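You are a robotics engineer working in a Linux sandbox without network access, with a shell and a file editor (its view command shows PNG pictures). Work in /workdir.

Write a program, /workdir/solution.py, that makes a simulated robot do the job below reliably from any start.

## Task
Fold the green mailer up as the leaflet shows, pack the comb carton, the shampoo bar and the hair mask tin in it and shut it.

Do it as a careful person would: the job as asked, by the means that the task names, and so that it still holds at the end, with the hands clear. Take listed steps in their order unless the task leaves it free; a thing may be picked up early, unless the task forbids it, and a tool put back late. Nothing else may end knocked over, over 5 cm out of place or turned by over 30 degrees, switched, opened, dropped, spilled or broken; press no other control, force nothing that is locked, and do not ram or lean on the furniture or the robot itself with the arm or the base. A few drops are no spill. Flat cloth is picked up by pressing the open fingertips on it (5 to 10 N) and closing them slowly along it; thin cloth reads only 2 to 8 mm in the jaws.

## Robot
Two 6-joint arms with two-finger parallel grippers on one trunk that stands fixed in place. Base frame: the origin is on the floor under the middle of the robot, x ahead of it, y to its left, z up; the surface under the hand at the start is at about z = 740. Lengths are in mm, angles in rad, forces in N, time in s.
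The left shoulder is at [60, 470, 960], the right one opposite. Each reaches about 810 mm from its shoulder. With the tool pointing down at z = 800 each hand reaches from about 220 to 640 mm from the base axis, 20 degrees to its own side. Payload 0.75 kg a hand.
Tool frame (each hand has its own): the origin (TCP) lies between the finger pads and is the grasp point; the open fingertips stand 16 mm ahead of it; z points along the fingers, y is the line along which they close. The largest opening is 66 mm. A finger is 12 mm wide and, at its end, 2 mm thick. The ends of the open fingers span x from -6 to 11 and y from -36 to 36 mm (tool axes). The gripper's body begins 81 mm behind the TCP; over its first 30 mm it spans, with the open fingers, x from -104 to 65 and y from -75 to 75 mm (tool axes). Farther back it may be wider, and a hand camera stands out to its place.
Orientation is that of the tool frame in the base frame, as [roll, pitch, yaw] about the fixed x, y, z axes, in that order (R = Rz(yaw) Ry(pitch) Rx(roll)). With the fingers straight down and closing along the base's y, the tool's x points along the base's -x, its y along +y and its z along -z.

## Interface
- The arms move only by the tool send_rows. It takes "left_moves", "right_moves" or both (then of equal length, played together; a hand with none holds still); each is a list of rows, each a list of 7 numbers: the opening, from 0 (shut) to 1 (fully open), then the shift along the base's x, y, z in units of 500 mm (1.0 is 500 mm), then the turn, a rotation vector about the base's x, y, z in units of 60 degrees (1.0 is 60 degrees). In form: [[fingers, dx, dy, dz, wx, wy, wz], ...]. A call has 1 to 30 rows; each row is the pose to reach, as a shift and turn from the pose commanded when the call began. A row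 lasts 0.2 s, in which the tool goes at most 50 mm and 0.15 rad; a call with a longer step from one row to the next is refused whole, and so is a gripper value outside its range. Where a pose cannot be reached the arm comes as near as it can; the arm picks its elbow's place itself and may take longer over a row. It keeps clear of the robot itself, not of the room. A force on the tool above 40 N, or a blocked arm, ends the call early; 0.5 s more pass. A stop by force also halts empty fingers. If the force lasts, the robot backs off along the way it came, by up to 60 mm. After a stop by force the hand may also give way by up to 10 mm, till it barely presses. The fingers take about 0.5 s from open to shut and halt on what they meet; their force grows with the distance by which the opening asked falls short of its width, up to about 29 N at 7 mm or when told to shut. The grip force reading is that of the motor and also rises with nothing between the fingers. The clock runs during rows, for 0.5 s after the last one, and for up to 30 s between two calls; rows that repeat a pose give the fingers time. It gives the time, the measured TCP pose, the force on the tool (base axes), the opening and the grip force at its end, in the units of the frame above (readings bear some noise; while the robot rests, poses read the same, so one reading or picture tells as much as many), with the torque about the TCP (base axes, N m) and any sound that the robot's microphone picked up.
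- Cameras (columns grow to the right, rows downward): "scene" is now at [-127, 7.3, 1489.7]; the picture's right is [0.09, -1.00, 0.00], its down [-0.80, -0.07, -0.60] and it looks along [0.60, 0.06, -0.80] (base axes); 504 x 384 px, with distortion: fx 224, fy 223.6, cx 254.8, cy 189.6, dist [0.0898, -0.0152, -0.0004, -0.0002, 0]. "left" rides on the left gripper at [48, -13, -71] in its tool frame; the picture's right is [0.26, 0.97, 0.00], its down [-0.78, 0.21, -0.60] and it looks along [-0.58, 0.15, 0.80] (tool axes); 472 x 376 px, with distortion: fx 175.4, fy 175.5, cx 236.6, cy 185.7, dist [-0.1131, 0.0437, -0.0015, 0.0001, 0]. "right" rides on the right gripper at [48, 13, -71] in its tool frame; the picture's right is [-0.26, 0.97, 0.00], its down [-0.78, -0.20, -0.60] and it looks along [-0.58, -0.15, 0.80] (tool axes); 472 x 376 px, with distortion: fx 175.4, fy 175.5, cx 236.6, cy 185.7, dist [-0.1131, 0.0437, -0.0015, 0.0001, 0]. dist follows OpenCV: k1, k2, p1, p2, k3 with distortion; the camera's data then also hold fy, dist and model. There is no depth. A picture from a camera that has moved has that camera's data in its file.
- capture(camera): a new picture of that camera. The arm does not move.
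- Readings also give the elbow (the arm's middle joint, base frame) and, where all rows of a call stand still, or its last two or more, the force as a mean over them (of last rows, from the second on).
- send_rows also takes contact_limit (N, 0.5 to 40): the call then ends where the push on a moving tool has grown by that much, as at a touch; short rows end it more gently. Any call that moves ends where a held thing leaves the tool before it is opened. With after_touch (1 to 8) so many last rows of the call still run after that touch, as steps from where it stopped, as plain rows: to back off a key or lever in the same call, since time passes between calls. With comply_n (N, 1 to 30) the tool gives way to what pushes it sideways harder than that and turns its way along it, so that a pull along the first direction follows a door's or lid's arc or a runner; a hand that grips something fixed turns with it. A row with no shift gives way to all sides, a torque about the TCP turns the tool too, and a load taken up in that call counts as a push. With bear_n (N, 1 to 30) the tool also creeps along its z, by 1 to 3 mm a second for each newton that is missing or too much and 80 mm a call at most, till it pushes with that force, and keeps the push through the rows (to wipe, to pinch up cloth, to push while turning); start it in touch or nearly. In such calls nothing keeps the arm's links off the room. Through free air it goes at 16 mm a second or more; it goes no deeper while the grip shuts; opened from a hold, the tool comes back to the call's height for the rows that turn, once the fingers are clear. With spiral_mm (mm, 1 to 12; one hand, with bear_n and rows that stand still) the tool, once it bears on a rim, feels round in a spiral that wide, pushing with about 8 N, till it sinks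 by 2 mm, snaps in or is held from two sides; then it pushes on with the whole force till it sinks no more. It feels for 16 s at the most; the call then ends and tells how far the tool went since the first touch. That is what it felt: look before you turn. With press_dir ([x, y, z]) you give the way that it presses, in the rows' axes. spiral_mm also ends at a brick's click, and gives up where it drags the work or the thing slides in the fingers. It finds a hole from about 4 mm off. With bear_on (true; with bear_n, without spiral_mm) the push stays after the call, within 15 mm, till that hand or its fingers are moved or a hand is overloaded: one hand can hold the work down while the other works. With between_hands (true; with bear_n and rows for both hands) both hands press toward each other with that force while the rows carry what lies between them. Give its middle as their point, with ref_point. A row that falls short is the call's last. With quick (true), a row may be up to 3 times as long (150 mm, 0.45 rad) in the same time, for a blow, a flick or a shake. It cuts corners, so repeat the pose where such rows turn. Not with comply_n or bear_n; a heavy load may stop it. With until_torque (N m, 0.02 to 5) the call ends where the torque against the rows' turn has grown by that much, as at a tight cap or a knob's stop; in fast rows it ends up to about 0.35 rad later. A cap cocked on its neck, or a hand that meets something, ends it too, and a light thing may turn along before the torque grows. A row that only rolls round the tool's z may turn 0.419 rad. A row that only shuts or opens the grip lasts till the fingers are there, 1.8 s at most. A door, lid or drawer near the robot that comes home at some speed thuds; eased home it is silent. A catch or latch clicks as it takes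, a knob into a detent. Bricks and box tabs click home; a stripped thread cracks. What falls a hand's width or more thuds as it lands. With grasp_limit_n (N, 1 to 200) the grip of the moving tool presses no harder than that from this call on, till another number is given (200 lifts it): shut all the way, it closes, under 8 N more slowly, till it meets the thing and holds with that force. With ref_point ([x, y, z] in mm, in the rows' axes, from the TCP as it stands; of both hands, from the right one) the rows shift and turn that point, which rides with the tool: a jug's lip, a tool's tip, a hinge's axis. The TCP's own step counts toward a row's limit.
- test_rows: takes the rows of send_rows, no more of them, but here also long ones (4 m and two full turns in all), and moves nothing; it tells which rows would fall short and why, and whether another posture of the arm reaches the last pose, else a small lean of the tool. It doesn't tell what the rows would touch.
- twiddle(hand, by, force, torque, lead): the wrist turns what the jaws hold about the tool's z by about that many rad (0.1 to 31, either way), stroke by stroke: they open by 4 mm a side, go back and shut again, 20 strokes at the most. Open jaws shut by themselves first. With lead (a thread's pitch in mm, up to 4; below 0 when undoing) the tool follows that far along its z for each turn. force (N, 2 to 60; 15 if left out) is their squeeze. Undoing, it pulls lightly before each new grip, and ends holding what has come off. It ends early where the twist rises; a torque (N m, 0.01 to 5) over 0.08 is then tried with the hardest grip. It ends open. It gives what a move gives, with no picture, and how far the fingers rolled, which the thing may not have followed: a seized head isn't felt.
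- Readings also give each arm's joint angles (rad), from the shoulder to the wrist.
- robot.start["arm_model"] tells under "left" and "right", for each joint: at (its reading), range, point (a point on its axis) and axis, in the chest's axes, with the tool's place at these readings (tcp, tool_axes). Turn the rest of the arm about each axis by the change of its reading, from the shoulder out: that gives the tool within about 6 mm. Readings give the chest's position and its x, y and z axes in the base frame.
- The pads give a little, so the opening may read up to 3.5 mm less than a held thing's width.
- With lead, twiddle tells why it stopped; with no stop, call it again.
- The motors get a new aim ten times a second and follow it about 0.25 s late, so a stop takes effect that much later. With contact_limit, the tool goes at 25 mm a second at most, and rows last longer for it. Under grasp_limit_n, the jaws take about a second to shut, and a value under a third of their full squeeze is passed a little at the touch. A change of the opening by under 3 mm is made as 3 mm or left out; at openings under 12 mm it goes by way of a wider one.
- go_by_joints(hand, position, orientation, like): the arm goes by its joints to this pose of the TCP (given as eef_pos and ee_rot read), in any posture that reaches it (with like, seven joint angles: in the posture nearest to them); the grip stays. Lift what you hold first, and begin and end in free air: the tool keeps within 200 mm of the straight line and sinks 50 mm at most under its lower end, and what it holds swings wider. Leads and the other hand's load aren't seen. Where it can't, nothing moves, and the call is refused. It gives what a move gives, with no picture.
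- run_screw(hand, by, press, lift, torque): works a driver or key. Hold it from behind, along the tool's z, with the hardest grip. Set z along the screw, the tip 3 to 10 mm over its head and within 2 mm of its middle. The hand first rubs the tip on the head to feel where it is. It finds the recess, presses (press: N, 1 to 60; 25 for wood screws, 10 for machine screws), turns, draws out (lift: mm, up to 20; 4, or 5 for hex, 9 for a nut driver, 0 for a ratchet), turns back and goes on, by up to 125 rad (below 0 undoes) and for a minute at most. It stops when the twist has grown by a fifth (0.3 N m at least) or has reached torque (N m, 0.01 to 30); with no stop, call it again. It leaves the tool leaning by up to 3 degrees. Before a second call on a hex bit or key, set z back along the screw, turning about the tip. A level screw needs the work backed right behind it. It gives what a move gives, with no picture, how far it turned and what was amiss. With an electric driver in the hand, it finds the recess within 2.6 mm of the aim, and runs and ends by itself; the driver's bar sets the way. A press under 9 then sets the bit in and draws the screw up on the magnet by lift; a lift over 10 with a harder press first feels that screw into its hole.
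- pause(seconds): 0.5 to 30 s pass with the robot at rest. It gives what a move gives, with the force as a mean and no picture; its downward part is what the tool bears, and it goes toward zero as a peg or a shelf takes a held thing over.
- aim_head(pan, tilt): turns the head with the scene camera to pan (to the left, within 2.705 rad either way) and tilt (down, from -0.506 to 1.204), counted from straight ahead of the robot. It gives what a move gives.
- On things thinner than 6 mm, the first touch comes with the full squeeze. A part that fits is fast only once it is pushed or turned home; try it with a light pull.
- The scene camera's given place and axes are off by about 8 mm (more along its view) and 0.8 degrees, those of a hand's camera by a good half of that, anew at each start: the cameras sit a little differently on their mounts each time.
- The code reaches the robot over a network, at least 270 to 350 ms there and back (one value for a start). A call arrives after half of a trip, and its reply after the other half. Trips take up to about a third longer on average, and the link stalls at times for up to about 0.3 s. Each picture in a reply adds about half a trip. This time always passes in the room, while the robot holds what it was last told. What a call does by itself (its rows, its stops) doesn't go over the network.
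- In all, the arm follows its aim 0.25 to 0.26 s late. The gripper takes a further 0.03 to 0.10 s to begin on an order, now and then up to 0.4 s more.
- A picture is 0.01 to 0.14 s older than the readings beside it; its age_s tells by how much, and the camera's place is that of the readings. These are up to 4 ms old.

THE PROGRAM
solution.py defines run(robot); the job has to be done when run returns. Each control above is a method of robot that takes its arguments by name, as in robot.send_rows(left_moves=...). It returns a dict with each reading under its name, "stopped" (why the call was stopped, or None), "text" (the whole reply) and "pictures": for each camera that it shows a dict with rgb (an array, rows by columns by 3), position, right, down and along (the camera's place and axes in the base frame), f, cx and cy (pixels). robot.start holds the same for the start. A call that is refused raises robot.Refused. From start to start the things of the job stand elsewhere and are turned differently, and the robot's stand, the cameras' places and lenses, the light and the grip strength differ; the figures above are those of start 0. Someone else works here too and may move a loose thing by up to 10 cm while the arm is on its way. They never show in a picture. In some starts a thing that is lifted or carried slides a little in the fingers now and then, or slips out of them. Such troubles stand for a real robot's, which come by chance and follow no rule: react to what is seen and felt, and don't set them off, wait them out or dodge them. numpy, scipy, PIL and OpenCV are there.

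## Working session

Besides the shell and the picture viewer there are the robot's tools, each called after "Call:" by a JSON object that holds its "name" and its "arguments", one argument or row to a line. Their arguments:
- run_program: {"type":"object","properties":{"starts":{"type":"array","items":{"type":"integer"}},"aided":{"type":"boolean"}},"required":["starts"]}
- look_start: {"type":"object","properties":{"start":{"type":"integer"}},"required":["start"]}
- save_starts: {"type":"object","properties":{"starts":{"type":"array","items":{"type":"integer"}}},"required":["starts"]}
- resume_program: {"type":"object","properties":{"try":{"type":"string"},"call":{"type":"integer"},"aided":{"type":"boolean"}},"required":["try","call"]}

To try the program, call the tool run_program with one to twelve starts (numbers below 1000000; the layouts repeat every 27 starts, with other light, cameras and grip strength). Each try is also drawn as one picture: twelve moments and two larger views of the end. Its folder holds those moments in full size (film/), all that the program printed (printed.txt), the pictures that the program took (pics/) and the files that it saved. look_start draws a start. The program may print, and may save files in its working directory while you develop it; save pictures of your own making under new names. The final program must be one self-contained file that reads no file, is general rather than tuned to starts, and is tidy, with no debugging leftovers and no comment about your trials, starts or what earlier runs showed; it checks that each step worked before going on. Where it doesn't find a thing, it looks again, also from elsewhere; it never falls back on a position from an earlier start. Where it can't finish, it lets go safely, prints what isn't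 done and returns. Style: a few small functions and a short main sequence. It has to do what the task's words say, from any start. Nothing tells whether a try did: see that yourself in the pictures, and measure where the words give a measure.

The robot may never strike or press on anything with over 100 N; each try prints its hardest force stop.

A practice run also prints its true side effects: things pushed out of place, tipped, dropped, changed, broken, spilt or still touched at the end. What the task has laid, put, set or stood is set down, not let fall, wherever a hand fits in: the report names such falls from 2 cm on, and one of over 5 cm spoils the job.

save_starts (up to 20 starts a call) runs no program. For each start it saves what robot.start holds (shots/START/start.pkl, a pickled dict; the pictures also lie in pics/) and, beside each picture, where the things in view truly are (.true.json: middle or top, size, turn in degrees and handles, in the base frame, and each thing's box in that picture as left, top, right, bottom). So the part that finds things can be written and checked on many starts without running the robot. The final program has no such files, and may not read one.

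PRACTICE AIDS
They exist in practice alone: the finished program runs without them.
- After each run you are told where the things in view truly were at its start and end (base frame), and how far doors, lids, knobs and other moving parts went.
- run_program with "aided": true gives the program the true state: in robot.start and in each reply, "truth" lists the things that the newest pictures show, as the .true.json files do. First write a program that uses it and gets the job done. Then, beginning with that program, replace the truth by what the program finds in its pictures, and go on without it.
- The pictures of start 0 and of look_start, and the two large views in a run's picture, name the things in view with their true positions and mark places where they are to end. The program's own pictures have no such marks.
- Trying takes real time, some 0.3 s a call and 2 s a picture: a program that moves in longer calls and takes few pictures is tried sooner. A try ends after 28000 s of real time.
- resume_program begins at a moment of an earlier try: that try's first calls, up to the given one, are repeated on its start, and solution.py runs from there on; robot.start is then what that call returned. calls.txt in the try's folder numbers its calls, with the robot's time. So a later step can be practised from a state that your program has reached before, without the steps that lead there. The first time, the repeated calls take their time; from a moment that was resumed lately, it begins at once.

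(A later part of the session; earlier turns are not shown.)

```bash
cd /workdir && cat src/c_see.py src/c_track.py src/c_wares.py src/d_cal.py
```

```text
# ------------------------------------------------------------------ vision

CARD, WALL = 3.0, 9.0
WOOD = np.array([0.25, 0.33, 4.8])
HALF_OUTLINE = [
    [(10, -130), (90, -130)], [(92, -128), (118, -126.5), (143, -111), (143, -62.5)],
    [(145, -60.5), (164, -60.5)], [(172, -55), (241, -55), (241, -46)], [(241, -17), (241, 17)],
    [(241, 46), (241, 55), (172, 55)], [(164, 60.5), (145, 60.5)],
    [(143, 62.5), (143, 111), (118, 126.5), (98, 128)],
    [(96, 136), (108, 142), (125, 157), (143, 180), (143, 215), (83, 237)],
    [(76, 247), (76, 290), (73.6, 299), (67, 305.6), (58, 308), (0, 308)]]


def outline_points(step=3.0):
    """Points on the flat blank's rim, and the rim's outward normals there."""
    points, normals = [], []
    for line in HALF_OUTLINE:
        for a, b in zip(np.array(line[:-1], float), np.array(line[1:], float)):
            n, d = max(int(np.linalg.norm(b - a) / step), 1), unit(b - a)
            for x, y in a + (np.arange(n)[:, None] + 0.5) / n * (b - a):
                points += [[x, y, CARD], [-x, y, CARD]]
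                normals += [[d[1], -d[0], 0], [-d[1], -d[0], 0]]
    return np.array(points), np.array(normals)


RIM, RIM_OUT = outline_points()


def camera_pose(picture):
    return pose(picture["position"], frame(picture["along"], picture["right"]))


def project(picture, camera, points):
    """Pixels of points, for a camera whose pose is given in the points' frame."""
    p = apply(inv(camera), points)
    depth = np.maximum(p[..., 2], 1e-3)
    x, y = np.clip(p[..., 0] / depth, -9, 9), np.clip(p[..., 1] / depth, -9, 9)
    k1, k2, p1, p2, _ = picture.get("dist", np.zeros(5))
    r = x * x + y * y
    k = 1 + k1 * np.minimum(r, 4) + k2 * np.minimum(r, 4) ** 2
    u = x * k + 2 * p1 * x * y + p2 * (r + 2 * x * x)
    v = y * k + p1 * (r + 2 * y * y) + 2 * p2 * x * y
    return np.stack([u * picture["f"] + picture["cx"], v * picture.get("fy", picture["f"]) + picture["cy"]], -1)


def sample(image, pixels, outside=0.0):
    return map_coordinates(image, [pixels[..., 1], pixels[..., 0]], order=1, cval=outside)


def colours(picture):
    """Redness, yellowness and lightness."""
    r, g, b = np.log(cv2.GaussianBlur(picture["rgb"].astype(np.float32), (0, 0), 0.7) + 8).transpose(2, 0, 1)
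    return np.stack([r - g, g - b, g], -1)


def wood_colour(colour):
    wood = colour[((colour > [0.07, 0.2, 4.3]) & (colour < [0.55, 0.6, 9])).all(-1)]
    return np.median(wood, axis=0) if len(wood) > 300 else WOOD


def white_balance(picture):
    """The gains that take a camera's colour cast off the table's wood."""
    red, yellow, _ = wood_colour(colours(picture)) - WOOD
    return np.exp(1.07 * np.array([-red, 0, yellow]))


def greenness(picture):
    """Above 0.1 on the mailer, under -0.06 on the wood, near 0 on the robot."""
    rgb = cv2.GaussianBlur(picture["rgb"].astype(np.float32), (0, 0), 0.6)
    return (rgb[..., 1] - rgb[..., 0]) / (rgb[..., 1] + rgb[..., 0] + 25)


def rim_score(picture, cameras, inset):
    """For each camera pose (mailer's frame), how much of the rim has green inside and wood outside."""
    signed = cv2.GaussianBlur(np.clip((greenness(picture) - 0.02) * 10, -1, 1), (0, 0), 1.5)
    pairs = RIM[::3] + np.array([-inset, inset])[:, None, None] * RIM_OUT[::3]
    values = sample(signed, np.array([project(picture, C, pairs) for C in cameras]))
    return (np.maximum(values[:, 0], 0) * np.maximum(-values[:, 1], 0)).sum(1)


def grid(*axes):
    return np.stack(np.meshgrid(*axes), -1).reshape(-1, len(axes))


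def find_rim(picture, camera, green, reach):
    """The rim points that show near their projections: (points, pixels, normals in the picture)."""
    pixels = project(picture, camera, RIM)
    along = project(picture, camera, RIM + np.cross(RIM_OUT, Z)) - pixels
    normals = along[:, ::-1] * [1, -1] / (np.linalg.norm(along, axis=1, keepdims=True) + 1e-9)
    normals *= np.sign(np.sum(normals * (project(picture, camera, RIM + RIM_OUT) - pixels), 1, keepdims=True))
    s = np.arange(-reach - 2, reach + 2.01, 0.5)
    g = sample(green, pixels[:, None] + s[:, None] * normals[:, None], np.nan)
    drop = np.nan_to_num(np.where((g[:, :-8] > 0.1) & (g[:, 8:] < -0.05), g[:, 3:-5] - g[:, 5:-3], 0))
    weight = drop * (abs(np.arange(drop.shape[1]) - drop.argmax(1)[:, None]) <= 2)
    found = drop.max(1) > 0.03
    shift = (weight * s[4:-4]).sum(1)[found] / weight.sum(1)[found]
    return RIM[found], pixels[found] + shift[:, None] * normals[found], normals[found]


def fit_blank(picture, camera, reaches=(10, 7, 5, 3, 3)):
    """The camera's pose in the flat blank's frame, a whitening matrix of its error, and the points that fit."""
    green = greenness(picture)
    for reach in reaches:
        points, pixels, normals = find_rim(picture, camera, green, reach)
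        off = lambda C: np.sum((project(picture, C, points) - pixels) * normals, 1)
        for _ in range(3):
            r = off(camera)
            J = np.column_stack([(off(camera @ small(e)) - r) / 0.01 for e in np.eye(6) * 0.01])
            w = 1 / (1 + (5 * r / reach) ** 2)
            H = J.T @ (J * w[:, None]) + np.eye(6) * 0.01
            camera = camera @ small(-np.linalg.solve(H, J.T @ (w * r)))
    spread = np.linalg.inv(H) * 1.2 + np.diag([0.5, 0.5, 0.5, 0.1, 0.1, 0.1]) ** 2
    return camera, np.linalg.cholesky(np.linalg.inv(spread)).T, int((abs(r) < 0.8).sum())


def blank_from_hand(picture, camera, doubt):
    """Fits the blank from a camera pose (blank's frame) whose axes may be off by doubt degrees."""
    for span, count, inset in ((doubt, int(doubt) + 2, 9), (1.5, 4, 6)):
        steps = np.linspace(-span, span, count)
        tried = [camera @ small(np.r_[0, 0, 0, t]) for t in grid(steps, steps, steps)]
        camera = tried[rim_score(picture, tried, inset).argmax()]
    return fit_blank(picture, camera)


# ------------------------------------------- the partly folded mailer's pose

def rays_of(picture, pixels):
    """Unit rays, in the camera's axes, through pixels."""
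    if not len(pixels):
        return np.zeros((0, 3))
    K = np.array([[picture["f"], 0, picture["cx"]], [0, picture.get("fy", picture["f"]), picture["cy"]], [0, 0, 1]])
    flat_rays = cv2.undistortPointsIter(np.array(pixels, float).reshape(-1, 1, 2), K, np.array(picture["dist"], float),
                                        None, None, (cv2.TERM_CRITERIA_COUNT, 20, 0))[:, 0]
    rays = np.c_[flat_rays, np.ones(len(flat_rays))]
    return rays / np.linalg.norm(rays, axis=1, keepdims=True)


def green_border(picture, most=500):
    """The pixels at which the mailer's green meets the table's wood, and the way out of the green there."""
    green = greenness(picture)
    mask = np.uint8(green > 0.03)
    rows, columns = np.nonzero(mask - cv2.erode(mask, cv2.getStructuringElement(cv2.MORPH_CROSS, (3, 3))))
    slope = np.stack(np.gradient(cv2.GaussianBlur(green, (0, 0), 1.3))[::-1], -1)[rows, columns]
    out = -slope / (np.linalg.norm(slope, axis=1, keepdims=True) + 1e-9)
    pixels = np.c_[columns, rows]
    line = lambda steps: pixels[:, None] + np.array(steps)[:, None] * out[:, None]
    g = sample(green, line([-2, 3, 5, 7]), np.nan)
    d = sample(picture["rgb"] @ np.array([-1.0, 1, 0]), line(np.arange(-2, 3.1, 0.5)))
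    inside = np.clip((d - d[:, -1:]) / np.maximum(d[:, :1] - d[:, -1:], 1), 0, 1).sum(1) * 0.5 - 2.25
    good = np.flatnonzero((g[:, 0] > 0.1) & (g[:, 1:].max(1) < -0.05))
    good = good[::len(good) // most + 1]
    return pixels[good] + inside[good, None] * out[good], out[good]


SLOTS = [[(x - 2.4, y - 13), (x + 2.4, y - 13), (x + 2.4, y + 13), (x - 2.4, y + 13)]
         for x in (-85.9, 85.9) for y in (-31.5, 31.5)]
CORNERS = np.array([[[*outline[min(i, len(outline) - 1)], 0, 1] for i in range(10)]
                    for outline in SLOTS + [panel[3] for panel in PANELS.values()]], float)


def beyond(poses, eye, rays):
    """By what angle each ray from eye passes outside each panel; below 0 it meets the panel."""
    poses = poses[[0] * len(SLOTS) + list(range(len(poses)))]
    facing = np.sign(np.einsum("pi,pi->p", eye - poses[:, :3, 3], poses[:, :3, 2]) - CARD / 2)
    corners = CORNERS + np.where(facing > 0, CARD, 0)[:, None, None] * np.array([0, 0, 1, 0])
    corners = np.einsum("pij,pkj->pki", poses[:, :3], corners) - eye
    normals = np.cross(corners, np.roll(corners, -1, 1)) * facing[:, None, None]
    size = np.linalg.norm(normals, axis=2, keepdims=True)
    slots, panels = np.split((normals / (size + 1e-9) @ rays.T - (size < 1e-6)).max(1), [len(SLOTS)])
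    panels[0] = np.maximum(panels[0], -slots.min(0))
    return panels


class View:
    """A picture with the true pose of its camera."""

    def __init__(self, picture, camera):
        self.picture, self.camera = picture, camera
        border, out = green_border(picture)
        self.rays = rays_of(picture, border)
        self.out = rays_of(picture, border + out) - self.rays
        self.pixel = np.linalg.norm(self.out, axis=1)

    def misses(self, poses, shift=np.zeros(6), step=0.0):
        """By how many pixels the border, moved out by step, lies outside the panels."""
        camera = self.camera @ small(shift)
        rays = self.rays + np.reshape(step, (-1, 1)) * self.out
        return beyond(poses, camera[:3, 3], rays @ camera[:3, :3].T).min(0) / self.pixel


def placed(box, angles):
    poses = panel_poses(angles)
    return box @ np.array([poses[name] for name in PANELS])


def fit_mailer(views, box, angles, doubts):
    """The pose and the crease angles that fit the views, and the share of the border that fits."""
    names = list(doubts)
    scale = np.array([10, 10, 4] + [doubts[name] for name in names])
    n, wobble = len(scale), np.array([0.7] * 3 + [0.2] * 3)

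    def state(x):
        dx, dy, yaw, *folds = x[:n] * scale
        return (slid(box, dx, dy, yaw),
                {**angles, **{name: angles.get(name, 0) + fold for name, fold in zip(names, folds)}})

    x = np.zeros(n + 6 * len(views))
    for width in (16, 16, 12, 8, 8, 5, 3, 2, 1.5, 1.5):
        models = [placed(*state(x + e)) for e in np.eye(n + 1, len(x), -1) * 0.01]
        H, slope, fitting = np.eye(len(x)), x.copy(), []
        for i, view in enumerate(views):
            own = slice(n + 6 * i, n + 6 * i + 6)
            r = view.misses(models[0], x[own] * wobble)
            J = np.zeros((len(r), len(x)))
            J[:, :n] = np.transpose([view.misses(model, x[own] * wobble) - r for model in models[1:]]) / 0.01
            J[:, own] = np.transpose([view.misses(models[0], (x[own] + e) * wobble) - r for e in np.eye(6) * 0.1]) / 0.1
            open_beyond = view.misses(models[0], x[own] * wobble, 4 - np.minimum(r, 0)) > np.maximum(r, 0) + 1
            w = open_beyond / (1 + (r / width) ** 2) ** 2 / (2 + width) ** 2 * (abs(J).max(1, initial=0) < 150)
            H += J.T @ (J * w[:, None])
            slope += J.T @ (w * r)
            fitting += list(open_beyond & (abs(r) < 2))
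        x -= np.linalg.solve(H, slope)
    return *state(x), np.mean(fitting or 0)


def inner_points(angles):
    """Points spread over all panels, in the mailer's frame."""
    cells, poses = grid(np.arange(-234, 240, 18.0), np.arange(-127, 308, 18.0)), panel_poses(angles)
    inside = lambda outline: [cv2.pointPolygonTest(np.float32(outline), tuple(c), False) > 0 for c in cells]
    return np.vstack([apply(poses[name], np.c_[cells, 0 * cells[:, 0]][inside(panel[3])]) for name, panel in PANELS.items()])


def search_mailer(picture, camera, angles, guess, span, turning):
    """The pose within span (mm) and turning (degrees) of a guess at which the mailer covers most green; or None."""
    green, points = greenness(picture), inner_points(angles)
    signed = cv2.GaussianBlur(np.float32(green > 0.08) - np.float32(green < -0.06), (0, 0), 2)
    best = guess
    for step, reach, turns in ((20, span, turning), (6, 24, 10), (2, 6, 3)):
        shifts = np.arange(-reach, reach + 1, step)
        tried = [slid(best, *move) for move in grid(shifts, shifts, np.arange(-turns, turns + 0.1, step / 2.5))]
        scores = sample(signed, project(picture, camera, np.array([apply(T, points) for T in tried]))).mean(1)
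        best = tried[scores.argmax()]
    return best if scores.max() > 0.4 else None


# --------------------------------------------------------------- the goods
# A good's own frame: origin under its middle, x along its length.

COMB, SHAMPOO, TIN = "comb carton", "shampoo bar", "hair mask tin"
GOODS = {COMB: (110, 42, 16), SHAMPOO: (72, 48, 20), TIN: (56, 56, 18)}
# The least and most redness, yellowness and lightness, beside the table's wood.
COLOURS = {COMB: ([-0.2, 0.33, -1.5], [0.25, 9, 9]), SHAMPOO: ([0.17, -9, -2], [9, -0.17, 9]),
           TIN: ([-0.35, -0.5, -0.02], [-0.1, -0.13, 9]), "wood": ([-0.09, -0.14, -0.7], [0.15, 0.15, 0.4]),
           "glare": ([-0.35, -0.5, 0.3], [9, 9, 9])}


def colour_mask(picture, name):
    colour = colours(picture)
    colour -= wood_colour(colour)
    return np.float32(((colour > COLOURS[name][0]) & (colour < COLOURS[name][1])).all(-1))


def rim_of(name):
    """Points round a good's foot, and the outward normals there."""
    length, width, _ = GOODS[name]
    if name == TIN:
        normals = np.array([rot(Z, angle) @ X for angle in range(0, 360, 10)])
        return normals * (width / 2 - 1), normals
    sides = [(s * n * a / 2 + t * np.cross(Z, n) * b / 2, s * n) for n, a, b in ((X, length, width), (Y, width, length))
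             for s in (-1, 1) for t in np.linspace(-0.75, 0.75, 9)]
    return np.array(sides).transpose(1, 0, 2)


def find_good(name, picture, camera, middle=(430, -200), span=(300, 600), foot=TABLE):
    """The pose of a good that stands at the height foot, within span of middle; or None."""
    mask, (points, normals), height = colour_mask(picture, name), rim_of(name), GOODS[name][2]
    cells = grid(*(np.arange(m - s, m + s, 6.0) for m, s in zip(middle, span)), [foot + height])
    cells = cells[sample(cv2.blur(mask, (5, 5)), project(picture, camera, cells)) > 0.2]
    if not len(cells):
        return None
    if name != TIN:
        mask = np.maximum(mask, 0.85 * colour_mask(picture, "glare"))
    mask = cv2.GaussianBlur(mask, (0, 0), 1)

    def scores(tried, inset):
        axes = Rotation.from_rotvec(np.radians(tried[:, 2:]) * Z).as_matrix().transpose(0, 2, 1)
        rim, out = points @ axes + np.c_[tried[:, :2], 0 * tried[:, 2] + foot][:, None], normals @ axes
        rim[..., 2] += height * ((np.sum(out * (camera[:3, 3] - rim), -1) < 0) | (name == TIN))
        inside, outside = (sample(mask, project(picture, camera, rim + d * out), d > 0) for d in (-inset, inset))
        return np.mean(inside * (1 - outside), axis=1)

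    turning = name != TIN
    tried = np.array([[x, y, yaw] for x, y, _ in cells for yaw in range(0, 1 + 170 * turning, 15)])
    best = tried[scores(tried, 7).argmax()]
    for step, inset in ((2, 4), (0.7, 2), (0.3, 1.5)):
        tried = best + step * grid(range(-3, 4), range(-3, 4), np.arange(-3 * turning, 3 * turning + 1) * 1.5)
        best = tried[scores(tried, inset).argmax()]
    return pose([*best[:2], foot], rot(Z, best[2])) if scores(best[None], 6)[0] > 0.6 else None


# ------------------------------------------------------------- calibration

# Views of the blank: point looked at (mailer's frame), distance, lean outwards, lean aside, roll.
VIEWS = [(0, 40, 300, 5, 0, 0), (0, 0, 210, 25, 30, 30), (0, 60, 200, 25, 25, 100), (0, 100, 230, 25, -5, 150),
         (0, 40, 190, 30, -30, 70), (0, 20, 200, 10, -25, -30), (0, 60, 220, 10, 0, -110)]
HULL = np.array([[0, y, 16] for y in (-36, 36)] + [[-104, y, z] for y in (-25, 25) for z in (-81, -140)]
                + [[x, y, z] for x in (-35, 35) for y in (-75, 75) for z in (-81, -125)] + [[65, 0, -70]])


def leaning(hand, point, out, aside=0, roll=0):
    """Tool axes that lean away from the shoulder by out degrees, as seen from there towards point."""
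    x, y = (point - shoulder(hand))[:2]
    return turn(Z * np.arctan2(y, x)) @ rot(Y, -out) @ rot(X, aside) @ DOWN @ rot(Z, roll)


def parked(hand):
    point = np.array([340.0, 340.0 * SIDE[hand], 980.0])
    return pose(point, leaning(hand, point, 10))


def view_pose(arm, target, distance, out, aside, roll, floor=TABLE + 50):
    """A pose from which the hand's camera has target in the half of its picture that the fingers leave free."""
    for more in range(0, 60, 5):
        R = leaning(arm.name, target, out + more, aside, roll)
        camera = pose(R=R) @ CAMERA[arm.name]
        T = pose(target - apply(camera, distance * unit([0, -0.4, 1])), R)
        hull = apply(T, HULL)
        T[2, 3] += max(0, floor - hull[:, 2].min(), 880 - hull[hull[:, 0] < 215, 2].min(initial=880))
        if margin(arm.joints(T)) > 0.12 and hull[:, 0].max() < 630:
            return T
    return None


def by_joints(arm, T):
    """A path to T that is straight in the joints, but does not dip."""
    a, b, errors, height = arm.aim.copy(), arm.joints(T), arm.errors.copy(), arm.goal[2, 3]

    def way(u):
        tool = true_tool(arm.name, a + u * (b - a), errors)
        tool[2, 3] = max(tool[2, 3], mix(height, T[2, 3], u))
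        return tool
    return way


def joints_of(hand, picture):
    return inverse(hand, camera_pose(picture) @ inv(CAMERA[hand]))


class Survey:
    """Finds the arms' errors and the flat blank's pose from the hand cameras' views of the blank."""

    def __init__(self, rig, guess):
        self.rig, self.guess, self.shift, self.views = rig, guess, np.zeros(3), []
        for hand in HANDS:
            rig[hand].errors = np.zeros(18)

    @property
    def blank(self):
        return slid(self.guess, *self.shift)

    def add(self, hand, picture):
        q = joints_of(hand, picture)
        known = sum(view[0] == hand for view in self.views)
        expected = inv(self.blank) @ true_camera(hand, q, self.rig[hand].errors)
        camera, weights, count = blank_from_hand(picture, expected, (9, 7, 5, 3)[min(known, 3)])
        if count < 130:
            return False
        self.views.append((hand, q, camera, weights))
        self.solve()
        return True

    def solve(self):
        def residuals(x):
            errors, blank = dict(zip(HANDS, x[:36].reshape(2, 18) * ERROR_SPREAD)), slid(self.guess, *x[36:])
            return np.concatenate([x[:36], x[36:] / [12, 12, 1]]
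                                  + [W @ local(blank @ C, true_camera(h, q, errors[h])) for h, q, C, W in self.views])

        x = descend(residuals, np.concatenate([self.rig[h].errors / ERROR_SPREAD for h in HANDS] + [self.shift]), 4)
        for hand, errors in zip(HANDS, x[:36].reshape(2, 18)):
            self.rig[hand].errors = errors * ERROR_SPREAD
        self.shift = x[36:]

    def look_round(self, hand):
        """Tells whether enough of the views showed the blank."""
        arm, s, good = self.rig[hand], SIDE[hand], 0
        for x, y, distance, out, aside, roll in VIEWS:
            T = view_pose(arm, apply(self.blank, [x, y, 0]), distance, out, aside * s, roll * s)
            if T is not None:
                self.rig.go({hand: by_joints(arm, T)}, speed=200, rest=1)
                good += self.add(hand, self.rig.look(hand))
        self.rig.go({hand: by_joints(arm, parked(hand))}, speed=200)
        return good >= 4


def blank_in_scene(rig):
    """The flat blank's pose as the head's camera has it; the head turns if it has to."""
    for pan in (None, -0.5, 0.2):
        if pan is not None:
            rig.robot.aim_head(pan=pan, tilt=0.9)
        picture = rig.look("scene")
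        blank = search_mailer(picture, camera_pose(picture), {}, flat(340, -130, -90), 220, 64)
        if blank is not None:
            return blank
    raise Failed("the flat mailer was not found")


def calibrate(rig):
    """Calibrates the arms. Gives the blank's pose and the correction for the head's camera."""
    for hand in HANDS:
        rig.home(hand, parked(hand))
    rig.robot.aim_head(pan=-0.22, tilt=0.9)
    after = blank_in_scene(rig)
    for _ in range(3):
        survey = Survey(rig, after)
        seen = survey.look_round(RIGHT) and survey.look_round(LEFT)
        after = blank_in_scene(rig)
        if seen and apart(after, survey.guess) < 7:
            return survey.blank, survey.blank @ inv(after)
    raise Failed("the hands' cameras could not be calibrated on the flat mailer")
```

```bash
cd /workdir && ls src_v4 && cat src_v4/h_*.py src_v4/i_*.py
```

```text
a_geom.py
b_arm.py
c_model.py
c_see.py
c_track.py
c_wares.py
d_cal.py
e_fold.py
f_pack.pycat: 'src_v4/h_*.py': No such file or directory
cat: 'src_v4/i_*.py': No such file or directory
```

```bash
cd /workdir && cat src_v4/f_pack.py
```

```text
    # ------------------------------------------------------------- goods

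    def find(self, name, hand):
        """Looks for a good with the head's camera, then with a hand's from two sides."""
        for camera, roll in (("scene", 0), ("scene", 90), (hand, 0), (hand, 90)):
            if camera == hand or roll:
                middle = self.goods.get(name, flat(430, 150, 0))[:3, 3]
                T = view_pose(self.rig[hand], middle, 330, 10, 0, roll * SIDE[hand])
                self.travel(hand, parked(hand) if T is None or camera != hand else T, OPEN)
            found = find_good(name, *self.shot(camera))
            if found is not None:
                self.goods[name] = found
                return
        raise Failed(f"the {name} was not found")

    def clearance(self, T, name):
        """How far the open hand at T stays from the other goods, the robot's stand and the table's far side."""
        points = apply(T, OUTSIDE)
        high = points[points[:, 2] > TABLE + 40]
        gaps = [high[high[:, 2] < 860, 0].min(initial=999) - 195, max(640, T[0, 3] + 90) - high[:, 0].max()]
        for other in self.goods.keys() - {name}:
            beside = abs(apply(inv(self.goods[other]), points)) - np.multiply(GOODS[other], [0.5, 0.5, 1])
            gaps.append(np.linalg.norm(np.maximum(beside, 0), axis=1).min())
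        return min(gaps)

    def plan(self, hand, name, goals, grips):
        """The best (pose of the good, grip, goal) for moving it in one go; or None."""
        arm = self.rig[hand]

        def cost(T):
            room = min(margin(arm.joints(raised(T, z))) for z in (0, HOVER))
            gap = self.clearance(T, name) if room > 0.05 else 0
            return np.inf if gap < 2 else -60 * min(room, 0.5) - 2 * min(gap, 14)

        turns = range(0, 360, 20 if name == TIN else 180)
        sources, plans = [slid(self.goods[name], 0, 0, yaw) for yaw in turns], []
        for lean, shift in grips:
            grip = tip_at([shift, 0, 10], axes(lean, 180, 0), TIP - 5 * Z)
            ends = [(cost(goal @ grip) + 0.05 * apart(pose(goals[0][:3, 3]), pose(goal[:3, 3])), goal) for goal in goals]
            for source in sources:
                price, roll = cost(source @ grip) + 0.3 * abs(lean) + 0.5 * shift, arm.joints(source @ grip)[5]
                plans += [(price + more + 2 * abs(arm.joints(goal @ grip)[5] - roll), source, grip, goal)
                          for more, goal in ends if price + more < np.inf]
        for _, source, grip, goal in sorted(plans, key=lambda plan: plan[0]):
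            way = level_way(arm, source, grip, goal)
            if min(margin(arm.joints(raised(way(u), CARRY))) for u in np.linspace(0, 1, 12)) > 0.05:
                return source, grip, goal
        return None

    def holds(self, hand, name):
        self.rig.run()
        return -7 < self.rig[hand].gap - GOODS[name][1] < 5

    def pick(self, hand, name, goals, grips):
        """Takes a good so that it can be set down at one of the goals. Gives the plan, or None if there is none."""
        rig = self.rig
        aside = 0
        for _ in range(7):
            plan = self.plan(hand, name, goals, grips)
            if plan is None:
                self.park(hand)
                return None
            source, grip, goal = plan
            self.travel(hand, between(raised(source @ grip, HOVER), parked(hand), aside), OPEN)
            seen = find_good(name, *self.shot(hand), source[:2, 3], (140, 140), source[2, 3])
            self.seen(name, seen)
            if seen is None:
                self.find(name, hand)
                aside = (aside + 0.1) % 0.3
                continue
            self.goods[name] = seen
            seen = pose(seen[:3, 3], source[:3, :3]) if name == TIN else min(
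                (seen, slid(seen, 0, 0, 180)), key=lambda T: apart(T, source))
            if apart(seen, source) > 8:
                continue
            rig.go({hand: by_joints(rig[hand], raised(seen @ grip, HOVER))})
            rig.go({hand: raised(seen @ grip, 25)}, speed=70)
            rig.go({hand: seen @ grip}, speed=50, rest=1)
            rig.go({}, opening={hand: 0}, rest=7)
            rig.run(grasp_limit_n=8)
            rig.go({hand: raised(seen @ grip, CARRY)}, speed=70)
            self.note("lifted " + name)
            if self.holds(hand, name):
                return seen, grip, goal
            rig.go({}, opening={hand: OPEN}, rest=2)
        raise Failed(f"the {name} could not be picked up")

    def set_down(self, hand, name, goal, grip, spare):
        """Tells whether the good was still in the jaws when it got there."""
        self.rig.go({hand: goal @ grip}, speed=50, rest=2)
        held = self.holds(hand, name)
        self.note("down " + name)
        self.rig.go({}, opening={hand: min(OPEN, self.rig[hand].gap + spare)}, rest=3)
        self.rig.run(grasp_limit_n=200)
        self.goods[name] = goal
        return held

    def shift(self, hand, name, spots, leans=(0, 12, -12, 25, -25, 35, 45)):
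        """Moves a good to one of some spots on the table. Tells whether this hand can."""
        rig = self.rig
        goals = [pose([*spot, TABLE + 2], rot(Z, yaw)) for spot in spots for yaw in range(0, 360, 20)]
        grips = [(lean, shift) for lean in leans for shift in (0, 25)[:1 + (name == COMB)]]
        for _ in range(4):
            plan = self.pick(hand, name, goals, grips)
            if plan is None:
                return False
            source, grip, goal = plan
            way = level_way(rig[hand], source, grip, goal)
            rig.go({hand: lambda u: raised(way(u), CARRY)}, speed=150)
            done = self.holds(hand, name) and self.set_down(hand, name, goal, grip, 14)
            rig.go({hand: raised(goal @ grip, HOVER)})
            self.park(hand)
            if done:
                return True
            self.find(name, hand)
        raise Failed(f"the {name} keeps slipping from the fingers")

    def draw_near(self, name):
        """Drags a good that cannot be gripped towards the nearer shoulder, with the fingertips on its top."""
        rig, hand = self.rig, LEFT if self.goods[name][1, 3] > 0 else RIGHT

        def touch(good, nearer):
            top = apply(good, GOODS[name][2] * Z)
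            away = (top - shoulder(hand)) * [1, 1, 0]
            lean = np.interp(np.linalg.norm(away) - nearer, [560, 700], [15, 44])
            return tip_at(top - nearer * unit(away), leaning(hand, top, lean))

        self.travel(hand, raised(touch(self.goods[name], 30), HOVER), 16)
        seen = find_good(name, *self.shot(hand), self.goods[name][:2, 3], (20, 20))
        if seen is not None:
            far = np.clip(np.linalg.norm((seen[:3, 3] - shoulder(hand))[:2]) - 565, 40, 100)
            rig.go({hand: raised(touch(seen, 6), 20)})
            rig.go({hand: touch(seen, 6)}, speed=30)
            rig.go({}, push={hand: [0, 0, -5]}, rest=2)
            self.note("pressing", hand)
            rig.go({hand: lambda u: touch(seen, 6 + far * u)}, speed=40)
            self.note("dragged", hand)
            self.back_off(hand, HOVER)
        self.park(hand)
        self.find(name, hand)

    def clear_of_goods(self, spots, name, distance):
        return [spot for spot in spots if all(np.linalg.norm(self.goods[other][:2, 3] - spot) > distance
                                              for other in self.goods.keys() - {name})]

    def set_aside(self):
        """Moves the goods out of the way of the folding, to bare table on the right."""
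        for name in GOODS:
            self.find(name, LEFT)
        picture, camera = self.shot("scene")
        wood, patch = colour_mask(picture, "wood"), grid(np.linspace(-70, 70, 8), np.linspace(-70, 70, 8), [TABLE])
        bare = [spot for spot in STORE if sample(wood, project(picture, camera, patch + [*spot, 0])).mean() > 0.9]
        self.note("bare %d" % len(bare))
        for name in sorted(GOODS, key=lambda name: np.linalg.norm(self.goods[name][:2, 3] - HUB[0])):
            store = self.clear_of_goods(bare, name, 125)[:2]
            for _ in range(4):
                if self.shift(RIGHT, name, store, (0, 12, -12, 25, -25)):
                    break
                self.shift(LEFT, name, self.clear_of_goods(HUB, name, 110))
                if self.shift(RIGHT, name, store):
                    break
                self.draw_near(name)
            else:
                raise Failed(f"the {name} cannot be moved out of the way")

    def pack(self, name, height):
        """Sets a good in the middle of the box, on what lies there."""
        rig, arm = self.rig, self.rig[RIGHT]
        for _ in range(4):
            goals = ([self.box @ pose([0, -5, height + 3], rot(Z, yaw)) for yaw in (0, 180)] if name == COMB
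                     else [self.box @ pose([0, -2, height + 1], rot(Z, 90))])
            plan = self.pick(RIGHT, name, goals, [(0 if name == COMB else -12, 0)])
            if plan is None:
                raise Failed(f"the {name} is out of reach")
            source, grip, goal = plan
            goal = inv(self.box) @ goal
            at = lambda x, y, z: self.box @ pose([x, y, z], goal[:3, :3])
            way = level_way(arm, source, grip, at(245, -50, 0))
            rig.go({RIGHT: lambda u: raised(way(u), CARRY)}, speed=150)
            rig.go({RIGHT: at(235, -50, 88) @ grip})
            rig.settle(RIGHT)
            self.locate()
            done = self.holds(RIGHT, name)
            if done:
                rig.go({RIGHT: at(0, -28, 88) @ grip})
                self.note("over", RIGHT, LEFT)
                done = self.set_down(RIGHT, name, self.box @ goal, grip, 6)
                self.note("open", RIGHT, LEFT, "scene")
                rig.go({RIGHT: at(0, goal[1, 3], goal[2, 3] + 20) @ grip}, speed=50)
                rig.go({RIGHT: at(0, -28, 88) @ grip}, speed=70)
                rig.go({RIGHT: at(235, -50, 88) @ grip}, speed=150)
            if done:
                return
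            self.park(RIGHT)
            self.find(name, RIGHT)
        raise Failed(f"the {name} keeps slipping from the fingers")

    def shut(self):
        rig = self.rig
        self.hold_wall(LEFT)
        self.crease_tuck(RIGHT)
        self.park(RIGHT)
        self.fold_wing(RIGHT)
        self.back_off(LEFT, 80, 30)
        self.park(LEFT)
        self.park(RIGHT)
        self.hold_wall(RIGHT)
        self.fold_wing(LEFT)
        self.keep()
        self.back_off(RIGHT, 80, 30)
        self.park(RIGHT)
        self.travel(LEFT, self.box @ tip_at([-230, -40, 122], axes(85, 0, 0)), OPEN)
        self.locate(HANDS, {"tuck": 6, "lid": 4})
        self.keep()
        self.shut_lid(RIGHT)
        self.park(RIGHT)
        self.angles.update({"lid": 90, "tuck": 89})
        self.locate(HANDS, {"lid": 10})
        self.park(LEFT)
        self.note("end", "scene")

    def fill(self):
        self.park(RIGHT)
        self.rig.go({}, push={LEFT: [0, 0, 0]}, rest=1)
        self.carry(LEFT, STATION_LID)
        self.back_off(LEFT, 90, 30)
        self.park(LEFT)
        self.watch(LEFT)
        self.keep()
        height = CARD
        for name in GOODS:
            self.pack(name, height)
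            height += GOODS[name][2]
        self.park(RIGHT)
        self.park(LEFT)
        self.keep()


HOVER, CARRY = 60, 32
HUB = [(340, 0), (370, -35), (310, -30), (310, 30), (390, 10)]
STORE = [(x, y) for y in (-640, -770, -705) for x in (350, 480)]
OUTSIDE = np.vstack([HULL] + [[2.5 + x * (5 + 0.28 * d), y * out, 16 - d] for d in (0, 10, 20, 35, 55)
                              for out in (33, 35 + 0.44 * d) for x in (-1, 0, 1) for y in (-1, 1)])


def level_way(arm, start, grip, goal):
    """The tool's path that carries a thing straight and level, turning it the way that the joints allow."""
    a, b = arm.joints(start @ grip), arm.joints(goal @ grip)
    heading = lambda u: (true_tool(arm.name, mix(a, b, u), arm.errors) @ inv(grip))[:3, 0]
    return lambda u: pose(mix(start[:3, 3], goal[:3, 3], u), frame(Z, heading(u))) @ grip
```

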